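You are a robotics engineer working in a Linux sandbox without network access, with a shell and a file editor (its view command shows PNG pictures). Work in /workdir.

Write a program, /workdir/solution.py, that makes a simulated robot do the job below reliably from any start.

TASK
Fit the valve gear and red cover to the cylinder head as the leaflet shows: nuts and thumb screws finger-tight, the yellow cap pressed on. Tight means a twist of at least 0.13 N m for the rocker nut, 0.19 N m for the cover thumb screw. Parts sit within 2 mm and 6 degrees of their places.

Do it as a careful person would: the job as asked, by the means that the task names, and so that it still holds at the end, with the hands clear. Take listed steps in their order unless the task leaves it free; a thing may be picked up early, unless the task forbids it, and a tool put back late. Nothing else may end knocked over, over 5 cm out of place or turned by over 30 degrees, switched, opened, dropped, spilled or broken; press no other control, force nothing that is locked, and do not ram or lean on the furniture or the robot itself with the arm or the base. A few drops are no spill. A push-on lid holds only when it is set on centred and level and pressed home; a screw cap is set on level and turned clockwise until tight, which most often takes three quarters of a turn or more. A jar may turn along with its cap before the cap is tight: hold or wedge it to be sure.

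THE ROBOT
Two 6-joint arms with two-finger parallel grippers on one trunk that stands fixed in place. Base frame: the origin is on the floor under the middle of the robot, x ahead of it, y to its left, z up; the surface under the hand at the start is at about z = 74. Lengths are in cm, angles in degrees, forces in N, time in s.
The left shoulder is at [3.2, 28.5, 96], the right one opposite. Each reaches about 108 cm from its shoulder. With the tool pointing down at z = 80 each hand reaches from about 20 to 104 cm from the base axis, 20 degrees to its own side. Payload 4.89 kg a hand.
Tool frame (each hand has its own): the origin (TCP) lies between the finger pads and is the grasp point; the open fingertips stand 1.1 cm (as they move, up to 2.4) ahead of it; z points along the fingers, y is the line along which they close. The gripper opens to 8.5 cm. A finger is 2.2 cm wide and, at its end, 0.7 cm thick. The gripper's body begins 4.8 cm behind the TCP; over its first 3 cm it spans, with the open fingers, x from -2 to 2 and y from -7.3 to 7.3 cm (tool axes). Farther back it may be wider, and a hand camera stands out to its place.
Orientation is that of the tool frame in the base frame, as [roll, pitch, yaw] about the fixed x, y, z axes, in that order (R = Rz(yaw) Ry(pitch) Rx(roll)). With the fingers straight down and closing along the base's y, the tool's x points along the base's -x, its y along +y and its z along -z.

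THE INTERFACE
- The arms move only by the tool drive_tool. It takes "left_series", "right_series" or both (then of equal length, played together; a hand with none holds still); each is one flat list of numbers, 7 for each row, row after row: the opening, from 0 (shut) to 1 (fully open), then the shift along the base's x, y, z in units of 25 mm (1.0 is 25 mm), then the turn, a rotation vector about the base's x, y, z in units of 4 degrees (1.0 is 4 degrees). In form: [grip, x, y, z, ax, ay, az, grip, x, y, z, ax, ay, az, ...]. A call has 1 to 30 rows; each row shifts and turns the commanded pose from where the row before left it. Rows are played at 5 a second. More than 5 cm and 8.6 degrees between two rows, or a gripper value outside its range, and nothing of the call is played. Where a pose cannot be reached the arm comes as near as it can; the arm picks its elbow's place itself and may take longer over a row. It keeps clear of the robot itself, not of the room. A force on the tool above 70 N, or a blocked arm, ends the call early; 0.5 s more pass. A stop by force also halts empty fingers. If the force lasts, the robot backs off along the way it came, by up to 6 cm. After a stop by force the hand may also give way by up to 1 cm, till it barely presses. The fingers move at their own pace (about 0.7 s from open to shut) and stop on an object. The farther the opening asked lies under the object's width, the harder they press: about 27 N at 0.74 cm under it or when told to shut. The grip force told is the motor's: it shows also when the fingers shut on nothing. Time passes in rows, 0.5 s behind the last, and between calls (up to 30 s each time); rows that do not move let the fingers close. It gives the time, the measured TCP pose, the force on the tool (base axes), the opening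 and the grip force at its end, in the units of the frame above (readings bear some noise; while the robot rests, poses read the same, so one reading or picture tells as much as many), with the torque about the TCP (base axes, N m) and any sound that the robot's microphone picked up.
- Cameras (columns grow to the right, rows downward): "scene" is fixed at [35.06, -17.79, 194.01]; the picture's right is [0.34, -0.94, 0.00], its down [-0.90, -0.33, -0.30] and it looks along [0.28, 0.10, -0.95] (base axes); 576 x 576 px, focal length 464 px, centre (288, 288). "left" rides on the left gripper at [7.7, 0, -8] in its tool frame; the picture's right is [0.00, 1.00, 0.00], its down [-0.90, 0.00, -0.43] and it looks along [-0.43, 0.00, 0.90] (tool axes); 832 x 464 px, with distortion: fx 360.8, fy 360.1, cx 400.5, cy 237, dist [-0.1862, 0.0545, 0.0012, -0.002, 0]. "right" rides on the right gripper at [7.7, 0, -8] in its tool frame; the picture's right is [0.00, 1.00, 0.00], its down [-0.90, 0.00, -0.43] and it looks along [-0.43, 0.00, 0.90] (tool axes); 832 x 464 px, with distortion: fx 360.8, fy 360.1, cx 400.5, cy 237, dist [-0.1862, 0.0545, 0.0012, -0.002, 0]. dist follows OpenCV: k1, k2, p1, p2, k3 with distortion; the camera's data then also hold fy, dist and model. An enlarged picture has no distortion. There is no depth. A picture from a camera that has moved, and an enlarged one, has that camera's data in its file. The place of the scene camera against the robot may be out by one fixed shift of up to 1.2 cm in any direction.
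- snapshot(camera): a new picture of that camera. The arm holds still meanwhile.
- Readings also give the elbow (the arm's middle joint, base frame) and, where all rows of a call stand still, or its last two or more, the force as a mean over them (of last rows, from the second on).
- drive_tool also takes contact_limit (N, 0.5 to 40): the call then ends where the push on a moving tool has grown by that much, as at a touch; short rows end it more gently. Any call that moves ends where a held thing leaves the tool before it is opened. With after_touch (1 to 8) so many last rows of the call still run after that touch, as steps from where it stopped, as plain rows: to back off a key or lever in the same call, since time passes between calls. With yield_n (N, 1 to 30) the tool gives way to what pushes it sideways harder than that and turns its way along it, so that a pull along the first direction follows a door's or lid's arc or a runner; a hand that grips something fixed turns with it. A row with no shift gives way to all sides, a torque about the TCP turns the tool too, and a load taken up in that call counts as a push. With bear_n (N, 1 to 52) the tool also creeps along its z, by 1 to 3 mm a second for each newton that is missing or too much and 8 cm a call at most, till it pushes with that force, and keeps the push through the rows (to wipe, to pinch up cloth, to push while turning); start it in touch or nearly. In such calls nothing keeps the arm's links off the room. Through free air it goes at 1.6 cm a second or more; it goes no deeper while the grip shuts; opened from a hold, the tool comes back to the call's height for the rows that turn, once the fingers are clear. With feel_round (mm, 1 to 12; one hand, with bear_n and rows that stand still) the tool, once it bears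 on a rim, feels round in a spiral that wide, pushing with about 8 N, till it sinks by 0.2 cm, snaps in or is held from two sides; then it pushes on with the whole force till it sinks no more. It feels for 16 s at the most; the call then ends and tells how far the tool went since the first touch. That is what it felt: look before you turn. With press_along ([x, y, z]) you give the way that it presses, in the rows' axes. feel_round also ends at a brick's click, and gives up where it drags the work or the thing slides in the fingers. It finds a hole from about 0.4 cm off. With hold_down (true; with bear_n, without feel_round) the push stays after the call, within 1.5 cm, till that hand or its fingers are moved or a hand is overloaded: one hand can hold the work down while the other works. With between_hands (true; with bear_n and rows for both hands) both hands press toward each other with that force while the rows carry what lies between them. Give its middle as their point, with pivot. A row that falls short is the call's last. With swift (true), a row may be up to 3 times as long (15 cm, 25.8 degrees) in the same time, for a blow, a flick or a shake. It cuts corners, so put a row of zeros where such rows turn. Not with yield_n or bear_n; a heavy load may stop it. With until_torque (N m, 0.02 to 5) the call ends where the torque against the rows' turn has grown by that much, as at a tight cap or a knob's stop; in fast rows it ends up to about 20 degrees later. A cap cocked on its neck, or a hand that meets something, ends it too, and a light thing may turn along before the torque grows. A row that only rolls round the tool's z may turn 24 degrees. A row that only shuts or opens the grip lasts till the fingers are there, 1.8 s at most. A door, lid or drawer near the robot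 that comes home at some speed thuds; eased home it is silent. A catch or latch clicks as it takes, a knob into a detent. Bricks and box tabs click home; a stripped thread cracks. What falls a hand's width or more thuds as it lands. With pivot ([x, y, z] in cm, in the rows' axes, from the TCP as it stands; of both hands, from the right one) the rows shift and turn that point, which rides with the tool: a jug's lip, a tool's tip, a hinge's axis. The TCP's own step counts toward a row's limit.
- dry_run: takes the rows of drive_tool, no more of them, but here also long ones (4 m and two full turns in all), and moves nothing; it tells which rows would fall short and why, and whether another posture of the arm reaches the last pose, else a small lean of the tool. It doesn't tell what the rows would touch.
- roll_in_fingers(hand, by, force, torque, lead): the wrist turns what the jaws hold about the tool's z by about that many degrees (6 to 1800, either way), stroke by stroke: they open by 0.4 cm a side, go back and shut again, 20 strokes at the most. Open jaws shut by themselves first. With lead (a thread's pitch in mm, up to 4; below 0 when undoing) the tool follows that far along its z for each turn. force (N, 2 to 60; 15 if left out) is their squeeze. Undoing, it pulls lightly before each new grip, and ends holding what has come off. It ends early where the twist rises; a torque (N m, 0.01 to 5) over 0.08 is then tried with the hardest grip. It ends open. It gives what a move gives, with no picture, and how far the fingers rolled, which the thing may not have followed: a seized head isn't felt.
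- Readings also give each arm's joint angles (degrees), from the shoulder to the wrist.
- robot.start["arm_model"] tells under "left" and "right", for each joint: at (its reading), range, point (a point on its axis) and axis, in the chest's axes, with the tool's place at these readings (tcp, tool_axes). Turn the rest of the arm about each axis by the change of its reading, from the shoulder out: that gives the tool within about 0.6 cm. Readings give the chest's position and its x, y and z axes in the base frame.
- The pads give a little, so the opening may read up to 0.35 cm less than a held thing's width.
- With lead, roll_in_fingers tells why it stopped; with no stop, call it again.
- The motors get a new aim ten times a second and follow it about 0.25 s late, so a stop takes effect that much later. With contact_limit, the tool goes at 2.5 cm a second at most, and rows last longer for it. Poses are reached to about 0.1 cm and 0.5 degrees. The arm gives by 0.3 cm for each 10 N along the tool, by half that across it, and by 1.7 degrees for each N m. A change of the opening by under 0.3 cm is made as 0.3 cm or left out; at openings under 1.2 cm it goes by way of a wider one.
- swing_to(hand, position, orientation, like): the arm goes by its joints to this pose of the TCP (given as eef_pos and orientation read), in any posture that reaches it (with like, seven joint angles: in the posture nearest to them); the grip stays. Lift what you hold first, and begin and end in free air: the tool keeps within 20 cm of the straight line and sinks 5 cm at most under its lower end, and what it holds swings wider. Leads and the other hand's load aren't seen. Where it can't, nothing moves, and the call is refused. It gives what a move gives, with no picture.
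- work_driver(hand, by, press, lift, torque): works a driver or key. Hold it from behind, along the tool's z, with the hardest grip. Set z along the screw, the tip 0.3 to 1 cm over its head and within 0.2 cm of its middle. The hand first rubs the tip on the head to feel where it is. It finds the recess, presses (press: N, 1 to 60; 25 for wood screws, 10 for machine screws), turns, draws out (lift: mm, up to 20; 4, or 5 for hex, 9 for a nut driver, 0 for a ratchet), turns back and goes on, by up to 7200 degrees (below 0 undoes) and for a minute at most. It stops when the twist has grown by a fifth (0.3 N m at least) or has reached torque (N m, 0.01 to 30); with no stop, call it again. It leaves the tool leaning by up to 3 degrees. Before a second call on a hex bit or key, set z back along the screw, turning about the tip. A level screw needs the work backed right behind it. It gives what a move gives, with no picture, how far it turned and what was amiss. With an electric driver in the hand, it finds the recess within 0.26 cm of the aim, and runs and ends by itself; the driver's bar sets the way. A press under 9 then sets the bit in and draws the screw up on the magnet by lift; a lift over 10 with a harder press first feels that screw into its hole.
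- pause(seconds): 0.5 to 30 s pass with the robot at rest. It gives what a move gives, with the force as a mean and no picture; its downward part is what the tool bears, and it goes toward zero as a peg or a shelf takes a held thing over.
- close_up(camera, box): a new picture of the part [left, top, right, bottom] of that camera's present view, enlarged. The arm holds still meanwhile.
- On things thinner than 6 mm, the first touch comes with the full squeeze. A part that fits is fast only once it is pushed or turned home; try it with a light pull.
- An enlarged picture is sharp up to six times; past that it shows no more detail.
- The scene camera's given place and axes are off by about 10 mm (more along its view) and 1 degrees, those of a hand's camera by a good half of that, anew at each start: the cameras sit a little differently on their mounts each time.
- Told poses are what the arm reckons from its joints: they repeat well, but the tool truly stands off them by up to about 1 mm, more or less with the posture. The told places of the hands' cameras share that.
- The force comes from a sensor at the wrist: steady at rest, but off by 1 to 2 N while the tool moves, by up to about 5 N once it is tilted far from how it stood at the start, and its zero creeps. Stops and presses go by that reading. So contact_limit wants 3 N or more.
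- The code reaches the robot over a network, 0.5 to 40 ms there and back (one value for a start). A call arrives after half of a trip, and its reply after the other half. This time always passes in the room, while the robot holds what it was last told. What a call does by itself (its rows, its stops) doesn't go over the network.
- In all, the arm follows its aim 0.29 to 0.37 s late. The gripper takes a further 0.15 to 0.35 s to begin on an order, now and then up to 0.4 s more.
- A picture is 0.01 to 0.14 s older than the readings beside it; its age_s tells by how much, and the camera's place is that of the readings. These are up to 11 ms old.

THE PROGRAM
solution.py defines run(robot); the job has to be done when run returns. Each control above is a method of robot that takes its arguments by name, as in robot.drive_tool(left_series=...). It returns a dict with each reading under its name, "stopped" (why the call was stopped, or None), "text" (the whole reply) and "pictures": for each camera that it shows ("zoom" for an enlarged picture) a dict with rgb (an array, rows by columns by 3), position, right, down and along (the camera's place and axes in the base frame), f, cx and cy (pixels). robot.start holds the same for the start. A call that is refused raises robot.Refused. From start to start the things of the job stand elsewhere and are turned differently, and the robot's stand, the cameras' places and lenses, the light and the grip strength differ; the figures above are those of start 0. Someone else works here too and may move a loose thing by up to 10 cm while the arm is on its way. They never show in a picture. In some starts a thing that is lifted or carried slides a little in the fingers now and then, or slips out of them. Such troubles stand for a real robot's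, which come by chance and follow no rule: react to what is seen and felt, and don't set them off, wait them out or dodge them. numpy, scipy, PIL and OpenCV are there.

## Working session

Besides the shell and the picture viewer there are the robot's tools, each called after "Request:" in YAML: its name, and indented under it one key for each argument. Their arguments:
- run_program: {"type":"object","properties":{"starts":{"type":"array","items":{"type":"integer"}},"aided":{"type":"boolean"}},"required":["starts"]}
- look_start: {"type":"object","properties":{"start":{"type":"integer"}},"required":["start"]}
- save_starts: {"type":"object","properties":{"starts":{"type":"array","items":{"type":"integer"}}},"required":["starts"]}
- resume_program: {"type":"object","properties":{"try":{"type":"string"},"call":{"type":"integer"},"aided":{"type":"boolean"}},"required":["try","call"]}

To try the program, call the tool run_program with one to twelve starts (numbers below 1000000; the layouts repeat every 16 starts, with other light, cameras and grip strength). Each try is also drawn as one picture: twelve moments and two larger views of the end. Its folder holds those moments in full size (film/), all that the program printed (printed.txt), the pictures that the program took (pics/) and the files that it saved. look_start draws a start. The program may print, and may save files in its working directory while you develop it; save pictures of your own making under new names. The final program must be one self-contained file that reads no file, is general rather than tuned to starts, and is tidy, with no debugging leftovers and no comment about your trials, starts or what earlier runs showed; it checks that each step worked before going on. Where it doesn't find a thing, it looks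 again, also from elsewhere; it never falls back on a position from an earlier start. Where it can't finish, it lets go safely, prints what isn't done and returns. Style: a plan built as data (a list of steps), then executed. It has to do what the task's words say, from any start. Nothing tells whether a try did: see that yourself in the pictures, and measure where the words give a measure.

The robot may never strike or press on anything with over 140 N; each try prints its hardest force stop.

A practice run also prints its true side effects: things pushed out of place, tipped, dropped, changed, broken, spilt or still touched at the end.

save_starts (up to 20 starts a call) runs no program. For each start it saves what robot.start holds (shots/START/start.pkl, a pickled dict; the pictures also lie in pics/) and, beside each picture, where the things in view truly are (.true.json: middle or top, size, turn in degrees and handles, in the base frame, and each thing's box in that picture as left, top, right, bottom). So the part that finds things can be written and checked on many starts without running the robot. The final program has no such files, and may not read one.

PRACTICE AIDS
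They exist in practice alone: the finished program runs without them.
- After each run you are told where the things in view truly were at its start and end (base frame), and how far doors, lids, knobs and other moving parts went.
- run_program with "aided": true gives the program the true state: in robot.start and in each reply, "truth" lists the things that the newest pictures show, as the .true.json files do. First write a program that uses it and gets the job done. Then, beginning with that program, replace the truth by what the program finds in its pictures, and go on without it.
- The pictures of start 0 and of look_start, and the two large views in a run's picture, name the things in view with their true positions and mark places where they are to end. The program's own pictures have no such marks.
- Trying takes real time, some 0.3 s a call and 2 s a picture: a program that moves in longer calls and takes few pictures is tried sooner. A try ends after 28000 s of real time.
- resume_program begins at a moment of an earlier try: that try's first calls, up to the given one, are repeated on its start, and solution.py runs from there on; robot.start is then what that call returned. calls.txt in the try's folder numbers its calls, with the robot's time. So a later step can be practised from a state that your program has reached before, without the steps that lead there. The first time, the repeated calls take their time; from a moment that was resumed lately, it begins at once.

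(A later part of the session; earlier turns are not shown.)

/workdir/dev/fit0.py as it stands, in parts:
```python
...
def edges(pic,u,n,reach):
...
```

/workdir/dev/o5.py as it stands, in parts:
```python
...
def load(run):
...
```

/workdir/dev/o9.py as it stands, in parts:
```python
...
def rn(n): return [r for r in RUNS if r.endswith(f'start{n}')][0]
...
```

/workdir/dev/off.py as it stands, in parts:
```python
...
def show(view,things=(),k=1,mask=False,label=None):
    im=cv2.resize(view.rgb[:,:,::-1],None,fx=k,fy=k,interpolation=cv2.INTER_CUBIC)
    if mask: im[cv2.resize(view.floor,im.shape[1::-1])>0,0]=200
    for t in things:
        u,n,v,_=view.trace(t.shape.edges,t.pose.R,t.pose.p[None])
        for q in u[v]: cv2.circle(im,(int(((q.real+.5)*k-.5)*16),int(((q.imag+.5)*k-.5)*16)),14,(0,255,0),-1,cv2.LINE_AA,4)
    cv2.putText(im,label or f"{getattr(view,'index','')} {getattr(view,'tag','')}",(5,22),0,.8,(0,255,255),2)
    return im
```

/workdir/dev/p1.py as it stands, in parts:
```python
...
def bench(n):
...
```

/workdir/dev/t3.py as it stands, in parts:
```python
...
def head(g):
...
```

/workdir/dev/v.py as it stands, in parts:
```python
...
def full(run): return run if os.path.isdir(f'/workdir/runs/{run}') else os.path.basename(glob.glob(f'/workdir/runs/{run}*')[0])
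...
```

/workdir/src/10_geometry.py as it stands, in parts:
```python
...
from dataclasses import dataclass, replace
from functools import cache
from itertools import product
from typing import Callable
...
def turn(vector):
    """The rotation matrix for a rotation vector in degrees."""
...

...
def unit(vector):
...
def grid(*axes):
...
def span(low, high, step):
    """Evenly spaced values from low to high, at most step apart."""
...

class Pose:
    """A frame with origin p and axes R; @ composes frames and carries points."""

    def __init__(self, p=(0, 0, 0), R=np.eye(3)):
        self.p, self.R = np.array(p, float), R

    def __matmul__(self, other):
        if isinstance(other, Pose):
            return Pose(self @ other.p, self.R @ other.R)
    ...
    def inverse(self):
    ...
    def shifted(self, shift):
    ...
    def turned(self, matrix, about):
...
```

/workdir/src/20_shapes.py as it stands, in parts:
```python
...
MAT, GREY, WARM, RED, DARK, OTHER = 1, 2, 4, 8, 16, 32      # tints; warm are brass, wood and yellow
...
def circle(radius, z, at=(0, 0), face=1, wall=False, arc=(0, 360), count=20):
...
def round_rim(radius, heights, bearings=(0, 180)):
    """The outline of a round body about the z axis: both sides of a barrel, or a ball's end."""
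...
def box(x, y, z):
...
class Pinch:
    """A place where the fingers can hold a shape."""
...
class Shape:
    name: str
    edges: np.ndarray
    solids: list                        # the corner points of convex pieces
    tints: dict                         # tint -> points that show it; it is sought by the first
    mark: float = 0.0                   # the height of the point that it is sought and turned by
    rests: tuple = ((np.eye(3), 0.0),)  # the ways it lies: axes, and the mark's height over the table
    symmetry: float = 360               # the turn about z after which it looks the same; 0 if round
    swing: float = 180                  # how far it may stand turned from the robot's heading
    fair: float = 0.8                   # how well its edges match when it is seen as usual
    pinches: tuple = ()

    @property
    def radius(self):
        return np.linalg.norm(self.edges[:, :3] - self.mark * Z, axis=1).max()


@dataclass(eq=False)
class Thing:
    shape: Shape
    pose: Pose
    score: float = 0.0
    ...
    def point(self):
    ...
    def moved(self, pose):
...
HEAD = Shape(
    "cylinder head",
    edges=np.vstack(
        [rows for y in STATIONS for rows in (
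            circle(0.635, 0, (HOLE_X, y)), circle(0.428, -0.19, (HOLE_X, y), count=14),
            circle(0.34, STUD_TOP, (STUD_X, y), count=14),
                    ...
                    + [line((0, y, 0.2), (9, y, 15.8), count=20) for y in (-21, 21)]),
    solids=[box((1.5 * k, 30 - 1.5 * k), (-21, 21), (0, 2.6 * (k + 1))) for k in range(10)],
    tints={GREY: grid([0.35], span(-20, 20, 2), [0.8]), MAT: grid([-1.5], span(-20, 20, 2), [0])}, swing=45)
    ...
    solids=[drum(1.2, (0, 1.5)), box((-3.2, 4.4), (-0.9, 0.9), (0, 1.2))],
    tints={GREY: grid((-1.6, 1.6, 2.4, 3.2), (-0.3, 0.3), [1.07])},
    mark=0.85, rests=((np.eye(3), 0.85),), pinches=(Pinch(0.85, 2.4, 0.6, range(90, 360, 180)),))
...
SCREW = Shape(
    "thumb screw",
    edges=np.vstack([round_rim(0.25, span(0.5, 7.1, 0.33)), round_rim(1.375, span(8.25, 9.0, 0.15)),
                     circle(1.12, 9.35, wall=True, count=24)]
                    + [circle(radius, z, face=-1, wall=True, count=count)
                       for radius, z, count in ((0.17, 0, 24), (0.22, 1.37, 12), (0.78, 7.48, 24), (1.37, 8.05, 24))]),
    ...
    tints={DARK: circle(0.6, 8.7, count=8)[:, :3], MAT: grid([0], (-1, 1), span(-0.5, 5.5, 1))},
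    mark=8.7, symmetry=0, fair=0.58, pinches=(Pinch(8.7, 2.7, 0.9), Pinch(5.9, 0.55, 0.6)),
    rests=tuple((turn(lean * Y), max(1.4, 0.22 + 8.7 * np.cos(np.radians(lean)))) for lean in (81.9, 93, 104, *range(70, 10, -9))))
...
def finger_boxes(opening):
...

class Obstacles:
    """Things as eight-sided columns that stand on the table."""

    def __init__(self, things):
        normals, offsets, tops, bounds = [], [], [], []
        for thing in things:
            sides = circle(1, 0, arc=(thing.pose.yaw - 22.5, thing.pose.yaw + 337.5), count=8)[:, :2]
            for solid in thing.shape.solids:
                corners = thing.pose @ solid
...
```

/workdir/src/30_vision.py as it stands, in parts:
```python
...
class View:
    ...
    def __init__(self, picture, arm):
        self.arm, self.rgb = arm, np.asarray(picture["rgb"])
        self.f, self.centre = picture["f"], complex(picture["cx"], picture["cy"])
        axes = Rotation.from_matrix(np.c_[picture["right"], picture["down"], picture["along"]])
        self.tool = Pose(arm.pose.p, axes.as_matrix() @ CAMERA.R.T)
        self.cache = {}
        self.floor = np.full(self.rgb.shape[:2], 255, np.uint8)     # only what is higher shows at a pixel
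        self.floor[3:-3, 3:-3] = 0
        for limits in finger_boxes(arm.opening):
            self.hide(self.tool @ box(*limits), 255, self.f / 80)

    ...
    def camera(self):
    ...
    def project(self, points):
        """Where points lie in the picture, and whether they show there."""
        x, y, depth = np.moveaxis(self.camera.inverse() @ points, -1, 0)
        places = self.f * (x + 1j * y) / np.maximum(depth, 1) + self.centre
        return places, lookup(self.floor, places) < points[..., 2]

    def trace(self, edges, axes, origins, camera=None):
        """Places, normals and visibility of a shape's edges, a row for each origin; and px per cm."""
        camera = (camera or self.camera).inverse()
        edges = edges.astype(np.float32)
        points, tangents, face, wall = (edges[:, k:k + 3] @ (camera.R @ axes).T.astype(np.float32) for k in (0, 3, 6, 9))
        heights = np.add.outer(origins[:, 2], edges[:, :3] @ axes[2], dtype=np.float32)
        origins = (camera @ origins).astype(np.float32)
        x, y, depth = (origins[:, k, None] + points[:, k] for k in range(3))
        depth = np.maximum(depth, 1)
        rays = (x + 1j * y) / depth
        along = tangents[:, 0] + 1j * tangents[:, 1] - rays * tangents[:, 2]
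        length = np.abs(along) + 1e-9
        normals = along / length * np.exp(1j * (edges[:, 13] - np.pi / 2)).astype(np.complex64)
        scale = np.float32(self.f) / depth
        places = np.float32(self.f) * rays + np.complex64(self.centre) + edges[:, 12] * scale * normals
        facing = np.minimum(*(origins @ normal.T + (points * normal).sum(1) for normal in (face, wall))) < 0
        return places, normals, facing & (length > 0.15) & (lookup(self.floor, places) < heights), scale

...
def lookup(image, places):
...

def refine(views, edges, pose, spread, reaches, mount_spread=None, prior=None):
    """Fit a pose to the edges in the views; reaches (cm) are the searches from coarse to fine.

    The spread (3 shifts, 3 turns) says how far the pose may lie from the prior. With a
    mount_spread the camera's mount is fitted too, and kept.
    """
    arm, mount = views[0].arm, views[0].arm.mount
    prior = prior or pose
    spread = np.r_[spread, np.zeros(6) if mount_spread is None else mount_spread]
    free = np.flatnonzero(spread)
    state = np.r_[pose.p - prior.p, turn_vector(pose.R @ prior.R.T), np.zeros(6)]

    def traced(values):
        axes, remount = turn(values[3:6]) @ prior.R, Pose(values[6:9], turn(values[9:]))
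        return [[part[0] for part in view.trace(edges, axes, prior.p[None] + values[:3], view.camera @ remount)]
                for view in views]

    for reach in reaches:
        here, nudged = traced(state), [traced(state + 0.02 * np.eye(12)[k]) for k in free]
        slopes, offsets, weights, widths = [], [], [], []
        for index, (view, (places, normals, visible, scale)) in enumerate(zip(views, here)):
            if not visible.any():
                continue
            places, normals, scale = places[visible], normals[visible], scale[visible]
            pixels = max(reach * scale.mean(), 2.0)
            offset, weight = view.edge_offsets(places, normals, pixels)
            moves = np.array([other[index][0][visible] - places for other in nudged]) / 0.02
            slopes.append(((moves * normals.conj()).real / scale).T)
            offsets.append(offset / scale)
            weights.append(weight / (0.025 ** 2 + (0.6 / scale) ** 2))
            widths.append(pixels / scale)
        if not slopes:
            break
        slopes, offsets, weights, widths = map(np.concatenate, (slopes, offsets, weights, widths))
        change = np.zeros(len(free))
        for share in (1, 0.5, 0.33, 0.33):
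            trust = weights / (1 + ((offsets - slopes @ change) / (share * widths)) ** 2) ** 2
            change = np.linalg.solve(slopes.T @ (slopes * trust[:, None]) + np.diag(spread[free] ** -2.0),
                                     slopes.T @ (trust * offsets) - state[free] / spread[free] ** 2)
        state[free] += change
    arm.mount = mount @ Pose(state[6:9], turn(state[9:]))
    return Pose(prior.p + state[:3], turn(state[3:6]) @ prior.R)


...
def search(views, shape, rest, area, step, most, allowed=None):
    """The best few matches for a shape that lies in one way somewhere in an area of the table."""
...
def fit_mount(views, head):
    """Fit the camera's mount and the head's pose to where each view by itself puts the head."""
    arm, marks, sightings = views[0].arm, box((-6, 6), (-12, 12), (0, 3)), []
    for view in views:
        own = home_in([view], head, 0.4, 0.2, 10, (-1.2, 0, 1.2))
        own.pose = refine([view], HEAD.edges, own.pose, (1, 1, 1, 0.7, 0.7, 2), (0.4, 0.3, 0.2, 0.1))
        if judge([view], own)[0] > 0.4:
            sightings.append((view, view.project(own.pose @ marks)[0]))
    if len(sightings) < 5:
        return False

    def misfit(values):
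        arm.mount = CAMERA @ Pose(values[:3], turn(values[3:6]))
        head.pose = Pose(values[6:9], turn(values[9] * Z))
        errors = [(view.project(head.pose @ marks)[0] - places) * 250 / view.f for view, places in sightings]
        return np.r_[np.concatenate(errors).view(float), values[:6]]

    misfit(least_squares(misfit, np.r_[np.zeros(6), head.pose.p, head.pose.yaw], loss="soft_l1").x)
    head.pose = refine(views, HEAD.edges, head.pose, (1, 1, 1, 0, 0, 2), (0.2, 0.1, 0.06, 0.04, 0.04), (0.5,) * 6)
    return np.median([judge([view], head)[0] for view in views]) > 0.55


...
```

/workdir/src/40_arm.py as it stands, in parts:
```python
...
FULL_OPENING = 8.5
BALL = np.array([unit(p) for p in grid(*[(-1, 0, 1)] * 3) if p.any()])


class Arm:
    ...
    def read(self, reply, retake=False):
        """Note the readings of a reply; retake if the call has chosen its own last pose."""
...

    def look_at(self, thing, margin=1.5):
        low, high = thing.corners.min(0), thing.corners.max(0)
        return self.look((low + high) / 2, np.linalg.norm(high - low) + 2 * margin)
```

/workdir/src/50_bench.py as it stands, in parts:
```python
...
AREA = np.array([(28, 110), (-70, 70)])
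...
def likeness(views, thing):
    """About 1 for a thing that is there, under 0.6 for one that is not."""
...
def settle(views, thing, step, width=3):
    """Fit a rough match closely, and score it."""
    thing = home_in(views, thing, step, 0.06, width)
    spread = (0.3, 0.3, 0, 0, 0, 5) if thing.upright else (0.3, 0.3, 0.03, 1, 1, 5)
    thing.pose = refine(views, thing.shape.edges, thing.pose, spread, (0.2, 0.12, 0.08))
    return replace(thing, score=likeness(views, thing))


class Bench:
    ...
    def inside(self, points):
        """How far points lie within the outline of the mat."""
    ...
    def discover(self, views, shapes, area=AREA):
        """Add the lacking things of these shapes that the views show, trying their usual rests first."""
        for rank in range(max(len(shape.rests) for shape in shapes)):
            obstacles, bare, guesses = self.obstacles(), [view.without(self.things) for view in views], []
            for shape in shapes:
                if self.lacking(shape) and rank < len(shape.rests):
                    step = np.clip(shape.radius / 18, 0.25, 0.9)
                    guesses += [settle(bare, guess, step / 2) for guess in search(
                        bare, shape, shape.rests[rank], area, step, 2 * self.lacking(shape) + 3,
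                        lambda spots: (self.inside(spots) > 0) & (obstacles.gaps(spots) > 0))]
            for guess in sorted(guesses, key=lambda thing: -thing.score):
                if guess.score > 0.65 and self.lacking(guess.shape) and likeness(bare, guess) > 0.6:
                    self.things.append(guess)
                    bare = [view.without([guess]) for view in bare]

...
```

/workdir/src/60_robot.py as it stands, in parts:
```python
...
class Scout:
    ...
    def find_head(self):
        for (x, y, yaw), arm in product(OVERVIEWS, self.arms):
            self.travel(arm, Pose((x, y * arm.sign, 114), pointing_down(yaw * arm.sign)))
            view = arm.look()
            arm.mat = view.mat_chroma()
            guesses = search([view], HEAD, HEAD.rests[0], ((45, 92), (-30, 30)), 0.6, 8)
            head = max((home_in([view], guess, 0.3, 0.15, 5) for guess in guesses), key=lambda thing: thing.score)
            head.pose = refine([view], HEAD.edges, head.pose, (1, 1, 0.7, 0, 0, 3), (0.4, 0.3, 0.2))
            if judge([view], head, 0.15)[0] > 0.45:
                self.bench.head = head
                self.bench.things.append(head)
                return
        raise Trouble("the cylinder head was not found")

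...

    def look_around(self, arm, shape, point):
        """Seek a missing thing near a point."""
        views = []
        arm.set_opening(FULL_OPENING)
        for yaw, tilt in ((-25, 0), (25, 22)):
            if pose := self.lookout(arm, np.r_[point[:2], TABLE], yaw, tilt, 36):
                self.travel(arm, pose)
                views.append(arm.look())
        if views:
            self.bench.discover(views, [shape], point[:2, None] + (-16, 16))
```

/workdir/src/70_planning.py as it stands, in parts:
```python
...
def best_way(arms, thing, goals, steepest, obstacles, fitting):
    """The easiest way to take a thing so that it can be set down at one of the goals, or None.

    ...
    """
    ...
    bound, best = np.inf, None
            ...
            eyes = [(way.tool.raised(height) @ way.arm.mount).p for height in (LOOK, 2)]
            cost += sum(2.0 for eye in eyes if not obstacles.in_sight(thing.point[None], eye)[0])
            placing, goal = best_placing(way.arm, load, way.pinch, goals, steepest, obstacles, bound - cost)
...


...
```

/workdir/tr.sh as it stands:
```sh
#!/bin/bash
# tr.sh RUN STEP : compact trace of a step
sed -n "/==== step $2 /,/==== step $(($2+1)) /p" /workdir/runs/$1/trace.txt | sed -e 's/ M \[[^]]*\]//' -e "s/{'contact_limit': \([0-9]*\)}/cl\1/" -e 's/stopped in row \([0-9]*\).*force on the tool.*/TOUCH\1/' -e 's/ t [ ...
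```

View /workdir/view/a.png

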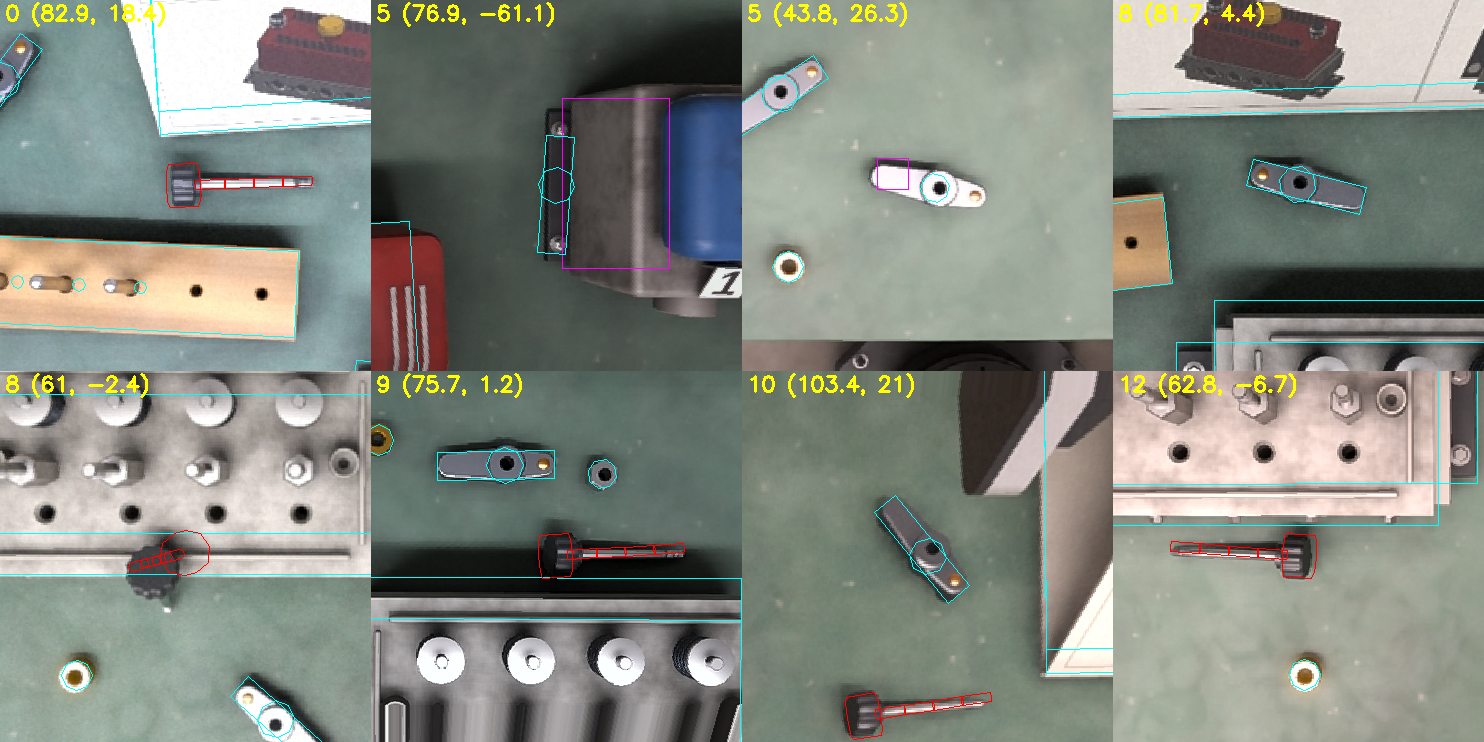

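```bash
cd /workdir; grep -h -B6 "left the tool" runs/019_start{1,14,4}/trace.txt | grep -v "view\|fit " | sed -e 's/ M \[[^]]*\]//' | cut -c1-210;  ./tr.sh 019_start4 1 | tail -8; grep -ih "sound\|thud\|click" runs/01[789]*/trace.txt | cut -c1-60,150-300 | head
```

```text
144 drive r 2 [0. 0. 0.]  -> [63.94, -44.52, 86.4] [-179.8, -0.1, 150.9] F [0.2, -0.3, 0.4] w 4.19  t 256.9
145 drive r 9 [ 0.   0.  -2.5] {'contact_limit': 5} -> [63.94, -44.54, 83.9] [-179.8, -0.1, 150.9] F [-0.6, -0.3, 0.4] w 4.19  t 259.4
146 drive r 2 [0. 0. 0.]  -> [63.93, -44.54, 83.89] [-179.8, -0.1, 150.9] F [-0.5, -0.5, 0.4] w 4.19  t 260.5
148 drive r 1 [0. 0. 0.]  -> [63.93, -44.54, 83.9] [-179.8, -0.1, 150.9] F [0.2, -0.1, 0.7] w 3.39  t 262.2
149 drive r 6 [0. 0. 6.]  -> [63.92, -44.5, 89.89] [-179.8, 0.0, 150.9] F [-0.4, 0.2, -0.2] w 0.0 stopped in row 5 (right hand): the held thing left the tool; t 263.6
--
171 drive l 1 [0. 0. 0.]  -> [57.55, 24.97, 77.25] [-179.6, -46.4, 21.8] F [1.7, 1.9, 1.6] w 2.64  t 313.8
172 drive l 6 [0. 0. 6.]  -> [57.55, 24.91, 83.2] [-179.6, -46.4, 21.8] F [1.7, 1.9, 0.8] w 2.64  t 315.6
174 drive l 9 [ 0.   0.  19.6]  -> [57.5, 24.92, 96.76] [-179.6, -46.4, 21.8] F [1.5, 2.1, 1.3] w 0.0 stopped in row 5 (left hand): the held thing left the tool;  t 318.6
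--
220 drive l 30 [ 0.  0. -6.] {'contact_limit': 5} -> [59.44, -1.24, 96.91] [-178.6, 33.5, 152.1] F [-0.3, 1.1, 2.5] w 2.65 stopped in row 13 (left hand): the force on the tool changed t 404.1
221 drive l 5 [0. 0. 0.] {'bear_n': 8, 'press_along': [0.0, 0.0, -1.0], 'feel_round': 3} -> [59.07, -1.29, 96.84] [-178.6, 34.3, 151.4] F [0.8, -0.8, 8.7] w 2.65  t 421.4
222 drive l 30 [ 0.  0. -6.] {'contact_limit': 5} -> [59.07, -1.28, 96.85] [-178.7, 34.1, 151.7] F [-0.3, 0.5, 2.1] w 2.65 stopped in row 3 (left hand): the force on the tool changed  t 422.6
223 drive l 6 [0. 0. 2.]  -> [59.05, -1.22, 98.81] [-178.7, 33.4, 152.3] F [-0.4, 0.9, 0.7] w 2.65  t 424.5
224 drive l 3 [0. 0. 2.]  -> [59.05, -1.21, 100.81] [-178.7, 33.4, 152.3] F [-0.7, 1.0, 1.4] w 2.65  t 425.9
225 drive l 24 [  2.8 -18.9   0. ]  -> [61.69, -18.39, 100.86] [164.1, -43.4, 49.9] F [0.1, 1.4, 1.7] w 0.0 stopped in row 21 (left hand): the held thing left the tool; t 430.5
 view 73 sight_work
 fit cover [62. 6.89 79.8 ] yaw -0.0 axis [0. 0. 1.] moved [-0. 0.01 -0. ] edges 0.74
220 l 30 [ 0. 0. -6.] cl5 -> [59.44,-1.24,96.91] [-178.6,33.5,152.1] F [-0.3,1.1,2.5] w 2.65 TOUCH13
221 l 5 [0. 0. 0.] {'bear_n': 8,'press_along': [0.0,0.0,-1.0],'feel_round': 3} -> [59.07,-1.29,96.84] [-178.6,34.3,151.4] F [0.8,-0.8,8.7] w 2.65 
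222 l 30 [ 0. 0. -6.] cl5 -> [59.07,-1.28,96.85] [-178.7,34.1,151.7] F [-0.3,0.5,2.1] w 2.65 TOUCH3
223 l 6 [0. 0. 2.] -> [59.05,-1.22,98.81] [-178.7,33.4,152.3] F [-0.4,0.9,0.7] w 2.65 
224 l 3 [0. 0. 2.] -> [59.05,-1.21,100.81] [-178.7,33.4,152.3] F [-0.7,1.0,1.4] w 2.65 
225 l 24 [ 2.8 -18.9 0. ] -> [61.69,-18.39,100.86] [164.1,-43.4,49.9] F [0.1,1.4,1.7] w 0.0 stopped in row 21 (left hand): the held thing left the tool;
```

```bash
cd /workdir; for r in 019_start1 019_start4 019_start14; do ./tr.sh $r 0 | grep -B1 " 6 \[0. 0. 6.\]" | grep -v "^--"; done; sed -n '143,152p' runs/019_start1/calls.txt; ls runs/019_start1/film | head -3; grep -h "left the tool" runs/019_start1/trace.txt | head -2
```

```text
148 r 1 [0. 0. 0.] -> [63.93,-44.54,83.9] [-179.8,-0.1,150.9] F [0.2,-0.1,0.7] w 3.39 
149 r 6 [0. 0. 6.] -> [63.92,-44.5,89.89] [-179.8,0.0,150.9] F [-0.4,0.2,-0.2] w 0.0 stopped in row 5 (right hand): the held thing left the tool;
150 r 6 [0. 0. 6.] -> [63.92,-44.5,95.83] [-179.8,-0.1,150.9] F [-0.1,-0.2,0.0] w 0.0 
216 r 1 [0. 0. 0.] -> [63.91,-44.54,83.86] [180.0,-0.1,150.6] F [-1.4,-0.8,0.3] w 3.39 
217 r 6 [0. 0. 6.] -> [63.91,-44.52,89.81] [180.0,-0.1,150.7] F [0.2,0.0,-5.0] w 3.39 
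145 r 1 [0. 0. 0.] -> [68.91,-26.51,83.82] [-179.9,0.1,-174.8] F [-0.2,-0.8,1.1] w 3.28 
146 r 6 [0. 0. 6.] -> [68.91,-26.5,89.82] [-179.9,0.0,-174.8] F [0.4,-0.6,-4.1] w 3.28 
145 r 1 [0. 0. 0.] -> [69.21,-39.63,83.9] [179.9,0.0,133.0] F [-0.8,0.6,1.0] w 3.28 
146 r 6 [0. 0. 6.] -> [69.14,-39.61,89.88] [179.9,0.0,132.9] F [0.3,0.9,-4.4] w 3.28 
143 255.6 s close_up
144 256.9 s drive_tool
145 259.4 s drive_tool
146 260.5 s drive_tool
147 260.5 s close_up
148 262.2 s drive_tool
149 263.6 s drive_tool
150 265.5 s drive_tool
151 267.2 s drive_tool
152 268.5 s drive_tool
00_0s.png
01_52s.png
02_107s.png
149 drive r 6 [0. 0. 6.]  -> [63.92, -44.5, 89.89] [-179.8, 0.0, 150.9] F [-0.4, 0.2, -0.2] M [-0.04, -0.05, -0.01] w 0.0 stopped in row 5 (right hand): the held thing left the tool; t 263.6
```

```bash
cd /workdir; grep -c feel_round runs/01[78]*/trace.txt; python - <<'EOF'
import re
def edit(path,*pairs):
    s=open(path).read()
    for a,b in pairs:
        if isinstance(a,tuple):
            i=s.index(a[0]); j=s.index(a[1],i) if a[1] else len(s); s=s[:i]+b+s[j:]
        else:
            assert s.count(a)==1,(path,a,s.count(a)); s=s.replace(a,b)
    open(path,'w').write(s)
open('dev/ed.py','w').write('''def edit(path,*pairs):
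    path='/workdir/'+path; s=open(path).read()
    for a,b in pairs:
        if isinstance(a,tuple):
            i=s.index(a[0]); j=s.index(a[1],i) if a[1] else len(s); s=s[:i]+b+s[j:]
        else:
            assert s.count(a)==1,(path,a,s.count(a)); s=s.replace(a,b)
    open(path,'w').write(s)
''')
edit('src/10_geometry.py',("from functools import cache\n","from functools import cache, cached_property\n"))
edit('src/20_shapes.py',
("""        return np.linalg.norm(self.edges[:, :3] - self.mark * Z, axis=1).max()
""","""        return np.linalg.norm(self.edges[:, :3] - self.mark * Z, axis=1).max()

    @cached_property
    def planes(self):
        return [np.unique(ConvexHull(solid).equations.round(4), axis=0) for solid in self.solids]
"""),
("""    @property
    def upright(self):""","""    @property
    def solids(self):
        \"\"\"The corners of each convex piece, and the normals and offsets of its faces.\"\"\"
        for corners, planes in zip(self.shape.solids, self.shape.planes):
            normals = planes[:, :3] @ self.pose.R.T
            yield self.pose @ corners, normals, planes[:, 3] - normals @ self.pose.p

    @property
    def upright(self):"""),
("    solids=[box((1.5 * k, 30 - 1.5 * k), (-21, 21), (0, 2.6 * (k + 1))) for k in range(10)],",
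 "    solids=[np.vstack([box((-0.2, 30), (-21, 21), [0]), box([15], (-21, 21), [26.4])])],"),
("""    tints={GREY: grid((-1.6, 1.6, 2.4, 3.2), (-0.3, 0.3), [1.07])},""",
 """    tints={GREY: grid((-1.6, 1.6, 2.4, 3.2), (-0.3, 0.3), [1.07]), WARM: circle(0.12, 1.3, (-2.4, 0), count=4)[:, :3]},"""),
("pinches=(Pinch(8.7, 2.7, 0.9), Pinch(5.9, 0.55, 0.6))","pinches=(Pinch(8.7, 2.7, 1.2), Pinch(5.9, 0.55, 0.7))"),
(("class Obstacles:",None),'''@cache
def fingers(opening):
    return Shape("fingers", None, [box(*limits) for limits in finger_boxes(opening)], {})


def entry(eye, rays, normals, offsets):
    """After how many of its lengths each ray from the eye enters a convex solid; infinite if never."""
    slopes = rays @ normals.T + 1e-9
    crossings = -(normals @ eye + offsets) / slopes
    first, last = np.where(slopes < 0, crossings, 0).max(-1), np.where(slopes > 0, crossings, np.inf).min(-1)
    return np.where(first < last, first, np.inf)


class Obstacles:
    """Some things as convex solids."""

    def __init__(self, things):
        self.solids = [solid for thing in things for solid in thing.solids]
        self.low, self.high = (np.reshape([bound(corners, 0) for corners, _, _ in self.solids], (-1, 3)) for bound in (np.min, np.max))

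    def gaps(self, points, most=3.0):
        """Each point's distance from the nearest solid (below 0 inside), counted up to most."""
        gaps = np.full(len(points), float(most))
        if len(points):
            for k in np.flatnonzero(np.all((self.high + most > points.min(0)) & (self.low - most < points.max(0)), 1)):
                near = np.flatnonzero(points[:, 2] < self.high[k, 2] + most)
                _, normals, offsets = self.solids[k]
                gaps[near] = np.minimum(gaps[near], (points[near] @ normals.T + offsets).max(1))
        return gaps

    def in_sight(self, point, eye):
        return all(entry(eye, point - eye, normals, offsets) > 1 for _, normals, offsets in self.solids)


'''))
edit('src/30_vision.py',
(("        self.floor = np.full","    @property\n    def camera"),'''        self.depths = np.zeros(np.array(self.rgb.shape[:2]) // 2, np.float32)    # only what is nearer counts
        self.depths[2:-2, 2:-2] = np.inf
        self.hide(Thing(fingers(round(arm.opening, 1)), self.tool), 0.08)

    def hide(self, thing, margin):
        """Leave a thing, and all that is behind it, out of account."""
        rows, columns = self.depths.shape
        for corners, normals, offsets in thing.moved(self.camera.inverse() @ thing.pose).solids:
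            if corners[:, 2].max() > 1:
                around = (corners[:, None] + margin * BALL).reshape(-1, 3)
                places = (self.f * around[:, :2] / np.maximum(around[:, 2:], 0.1) + (self.centre.real, self.centre.imag)) / 2
                (left, top), (right, bottom) = np.clip([places.min(0), places.max(0) + 2], 0, (columns, rows)).astype(int)
                pixels = 2 * (np.arange(left, right) + 1j * np.arange(top, bottom)[:, None]) + 0.5 + 0.5j - self.centre
                rays = np.dstack([pixels.real / self.f, pixels.imag / self.f, np.ones(pixels.shape)])
                patch = self.depths[top:bottom, left:right]
                np.minimum(patch, entry(np.zeros(3), rays, normals, offsets - margin), out=patch)

    def without(self, things, margin=0.25):
        view = copy(self)
        view.depths = self.depths.copy()
        for thing in things:
            view.hide(thing, margin)
        return view

'''),
("        return places, lookup(self.floor, places) < points[..., 2]","        return places, (depth > 1) & (depth < lookup(self.depths, places / 2))"),
("        heights = np.add.outer(origins[:, 2], edges[:, :3] @ axes[2], dtype=np.float32)\n",""),
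("(lookup(self.floor, places) < heights), scale","(depth < lookup(self.depths, places / 2)), scale"),
(("def refine(","    for reach in reaches:"),'''def refine(views, thing, spread, reaches, frame=np.eye(3), mount_spread=(0,) * 6):
    """Fit a thing to the edges in the views; reaches (cm) are the searches from coarse to fine.

    The spread (3 shifts and 3 turns about its mark, in the axes of the frame) says how far it
    may lie from its present pose. With a mount_spread the camera's mount is fitted too, and kept.
    """
    spread = np.r_[spread, mount_spread]
    free, state = np.flatnonzero(spread), np.zeros(12)

    def placed(values):
        return thing.pose.turned(turn(frame @ values[3:6]), thing.point).shifted(frame @ values[:3])

    def traced(values):
        pose, remount = placed(values), Pose(values[6:9], turn(values[9:]))
        return [[part[0] for part in view.trace(thing.shape.edges, pose.R, pose.p[None], view.camera @ remount)]
                for view in views]

'''),
("            weights.append(weight / (0.025 ** 2 + (0.6 / scale) ** 2))","            weights.append(weight / (0.025 ** 2 + (0.6 / scale) ** 2) / np.sqrt(len(places)))"),
("""    arm.mount = mount @ Pose(state[6:9], turn(state[9:]))
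    return Pose(prior.p + state[:3], turn(state[3:6]) @ prior.R)""","""    views[0].arm.mount @= Pose(state[6:9], turn(state[9:]))
    return thing.moved(placed(state))"""),
("own.pose = refine([view], HEAD.edges, own.pose, (1, 1, 1, 0.7, 0.7, 2), (0.4, 0.3, 0.2, 0.1))","own = refine([view], own, (1, 1, 1, 2, 2, 2), (0.4, 0.3, 0.2, 0.1))"),
("head.pose = refine(views, HEAD.edges, head.pose, (1, 1, 1, 0, 0, 2), (0.2, 0.1, 0.06, 0.04, 0.04), (0.5,) * 6)","head.pose = refine(views, head, (1, 1, 1, 0, 0, 2), (0.2, 0.1, 0.06, 0.04, 0.04), mount_spread=(1,) * 6).pose"),
)
edit('src/40_arm.py',("BALL = np.array([unit(p) for p in grid(*[(-1, 0, 1)] * 3) if p.any()])\n",""),("self)\n\n\n\n    def look_at","self)\n\n    def look_at"))
edit('src/10_geometry.py',("class Pose:","BALL = np.array([unit(p) for p in grid(*[(-1, 0, 1)] * 3) if p.any()])       # directions all round\n\n\nclass Pose:"))
edit('src/50_bench.py',
(("    spread = (0.3, 0.3, 0, 0, 0, 5) if","    return replace(thing, score"),'''    spread = (0.3, 0.3, 0, 0, 0, 5) if thing.upright or len(views) == 1 else (0.3, 0.3, 0.05, 2, 2, 5)
    thing = refine(views, thing, spread, (0.2, 0.12, 0.08))
'''),
("""        for rank in range(max(len(shape.rests) for shape in shapes)):
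            obstacles, bare, guesses = self.obstacles(), [view.without(self.things) for view in views], []
""","""        bare = [view.without(self.things) for view in views]
        for rank in range(max(len(shape.rests) for shape in shapes)):
            obstacles, guesses = self.obstacles(), []
"""))
edit('src/60_robot.py',("head.pose = refine([view], HEAD.edges, head.pose, (1, 1, 0.7, 0, 0, 3), (0.4, 0.3, 0.2))","head = refine([view], head, (1, 1, 0.7, 0, 0, 3), (0.4, 0.3, 0.2))"),
(("    def look_around(",None),"\n"))
edit('src/70_planning.py',("obstacles.in_sight(thing.point[None], eye)[0])","obstacles.in_sight(thing.point, eye))"))
edit('dev/off.py',("cv2.resize(view.floor,im.shape[1::-1])>0","cv2.resize(np.minimum(view.depths,999),im.shape[1::-1])<900"))
EOF
cd dev;  export OMP_NUM_THREADS=1 OPENBLAS_NUM_THREADS=1; (python o7.py 0 1 2 3 4 5 7 > /tmp/a.txt 2>&1 &  python o7.py 8 9 10 12 13 14 15 > /tmp/b.txt 2>&1; wait); cat /tmp/a.txt /tmp/b.txt | paste - -
```

```text
runs/017_start2/trace.txt:0
runs/018_start2/trace.txt:0
0 	   flet:117 over:109 lock:107 hrod:37,37,34,30 cap:116 cker:107,104,101,93 crew:79,78 llar:111,108,105,104 nut:103,100,100,100 32s err 0.17
1 	   flet:109 over:109 lock:102 hrod:38,36,36,33 cap:113 cker:103,100,100,81 crew:81,73 llar:101,101,97,97 nut:102,97,96,94 30s err 0.22
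2 	   flet:121 over:109 lock:105 hrod:37,35,32,32 cap:116 cker:97,94,88,84 crew:80,71 llar:109,107,106,105 nut:106,103,101,95 33s err 0.15
3 	   flet:115 over:114 lock:108 hrod:33,32,32,26 cap:118 cker:110,107,101,89 crew:114,82 llar:109,109,107,105 nut:111,108,106,106 55s err 0.1
4 	   flet:113 over:110 lock:107 hrod:49,48,43,40 cap:114 cker:107,107,101,99 crew:85,65 llar:110,108,107,104 nut:106,104,101,100 54s err 0.11
5 	   flet:113 over:104 lock:94 hrod:42,40,37,37 cap:105 cker:107,105,88,86 crew:72,69 llar:113,109,95,92 nut:107,88,85,67 33s err 0.18
7 	   flet:118 over:111 lock:110 hrod:41,41,37,31 cap:116 cker:107,100,99,91 crew:81,75 llar:109,108,107,101 nut:109,107,102,96 32s err 0.15
8 	   flet:117 over:108 lock:105 hrod:37,33,30,29 cap:113 cker:104,104,101,98 crew:88,75 llar:110,109,107,100 nut:107,106,97,96 46s err 0.13
9 	   flet:111 over:113 lock:104 hrod:44,38,36,35 cap:109 cker:100,97,93,91 crew:66,86 llar:108,100,98,97 nut:100,94,93,83 39s err 0.11
10 	   flet:121 over:107 lock:105 hrod:33,33,30,29 cap:115 cker:109,101,91,82 crew:93,65 llar:110,106,105,100 nut:111,105,100,99 29s err 0.13
12 	   flet:120 over:110 lock:107 hrod:30,29,25,24 cap:114 cker:109,104,100,94 crew:86,85 llar:108,107,107,107 nut:106,106,105,103 31s err 0.11
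13 	   flet:114 over:108 lock:97 hrod:37,32,31,30 cap:113 cker:108,97,94,77 crew:81,78 llar:101,100,94,90 nut:99,97,97,97 30s err 0.06
14 	   flet:120 over:107 lock:108 hrod:43,41,38,34 cap:109 cker:102,96,95,89 crew:90,82 llar:110,110,108,106 nut:109,108,104,104 35s err 0.17
15 	   flet:118 over:103 lock:101 hrod:38,37,30,27 cap:113 cker:104,100,97,93 crew:81 llar:103,102,96,89 nut:106,100,100,99 59s err 0.16
```

```bash
cd /workdir/dev; export OMP_NUM_THREADS=1 OPENBLAS_NUM_THREADS=1; cat > q.py <<'EOF'
from p1 import *
def mk(sp,tip,thr,hub,low,top,r=.25):
    return np.vstack([round_rim(r, span(0.4, 7.2, sp)), round_rim(1.375, span(8.2, 9.05, 0.14)), circle(1.15, 9.33, wall=True, count=top)]
        + [circle(radius, z, face=-1, wall=True, count=count) for radius, z, count in ((0.17, 0, tip), (0.22, 1.37, thr), (0.78, 7.48, hub), (1.37, 8.05, low)) if count])
VAR=[mk(.33,24,12,24,24,24),mk(.25,12,6,16,24,24),mk(.2,12,6,16,20,20,.275)]
for n in map(int,sys.argv[1:]):
    V,_=load(rn(n)); B=bench(n); B.things=[t for t in B.things if t.shape is not SCREW and not(t.shape.name=='clutter' and t.shape.solids[0][:,2].max()<5)]
    bare=[v.without(B.things) for v in V]; ob=B.obstacles(); out=[]
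    for E in VAR:
        SCREW.edges=E
        G=[settle(bare,g,.25) for g in search(bare,SCREW,SCREW.rests[0],AREA,.48,8,lambda s:(B.inside(s)>0)&(ob.gaps(s)>0))]
        G.sort(key=lambda t:-t.score); K=[]; b=bare
        for g in G:
            if len(K)<3 and all(np.linalg.norm(g.point-k.point)>3 for k in K): g.score=likeness(b,g); K.append(g); b=[v.without([g]) for v in b]
        out.append(' '.join(f'{g.score:.2f}' for g in K))
    print(n,' | '.join(out),[g.point[:2].round().astype(int).tolist() for g in K],flush=True)
EOF
(python q.py 0 1 2 3 4 5 7 > /tmp/a.txt 2>&1 &  python q.py 8 9 10 12 13 14 15 > /tmp/b.txt 2>&1; wait); cat /tmp/a.txt /tmp/b.txt
```

```text
0 0.80 0.45 0.38 | 0.99 0.99 0.56 | 1.12 1.06 0.67 [[83, 19], [59, 5], [82, -61]]
1 0.81 0.77 0.67 | 1.01 0.92 0.57 | 1.02 0.91 0.48 [[53, 15], [45, 19], [65, 6]]
2 0.80 0.73 0.25 | 0.96 0.84 0.53 | 0.98 0.76 0.59 [[49, 7], [72, 21], [83, -51]]
3 1.15 0.43 0.38 | 1.24 0.58 0.44 | 1.27 0.61 0.49 [[45, 30], [37, 21], [74, -56]]
4 0.86 0.45 0.32 | 0.99 0.68 0.32 | 1.03 0.73 0.25 [[47, 21], [87, 36], [39, -18]]
5 0.69 0.51 0.46 | 0.93 0.86 0.45 | 1.03 0.88 0.67 [[67, -10], [58, 21], [81, -61]]
7 0.84 0.78 0.48 | 1.03 0.89 0.69 | 1.09 0.87 0.57 [[67, -9], [73, -2], [72, -61]]
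8 0.85 0.52 0.44 | 1.07 0.44 0.36 | 1.16 0.27 0.27 [[56, 35], [65, 11], [68, -17]]
9 0.67 0.60 0.22 | 0.92 0.89 0.50 | 1.00 0.94 0.55 [[76, 1], [90, 34], [91, -51]]
10 0.94 0.68 0.40 | 1.07 0.82 0.50 | 1.14 0.70 0.52 [[65, 6], [93, 25], [89, -62]]
12 0.92 0.87 0.35 | 1.10 1.02 0.55 | 1.07 0.87 0.62 [[56, 36], [63, -7], [89, -56]]
13 0.83 0.79 0.50 | 0.93 0.92 0.55 | 0.97 0.94 0.54 [[78, -6], [86, 29], [83, -61]]
14 0.90 0.87 0.65 | 1.03 1.02 0.50 | 1.06 1.05 0.60 [[51, 34], [58, 25], [84, -56]]
15 0.81 0.56 0.44 | 0.95 0.74 0.56 | 0.98 0.86 0.49 [[49, 22], [78, -6], [79, -65]]
```

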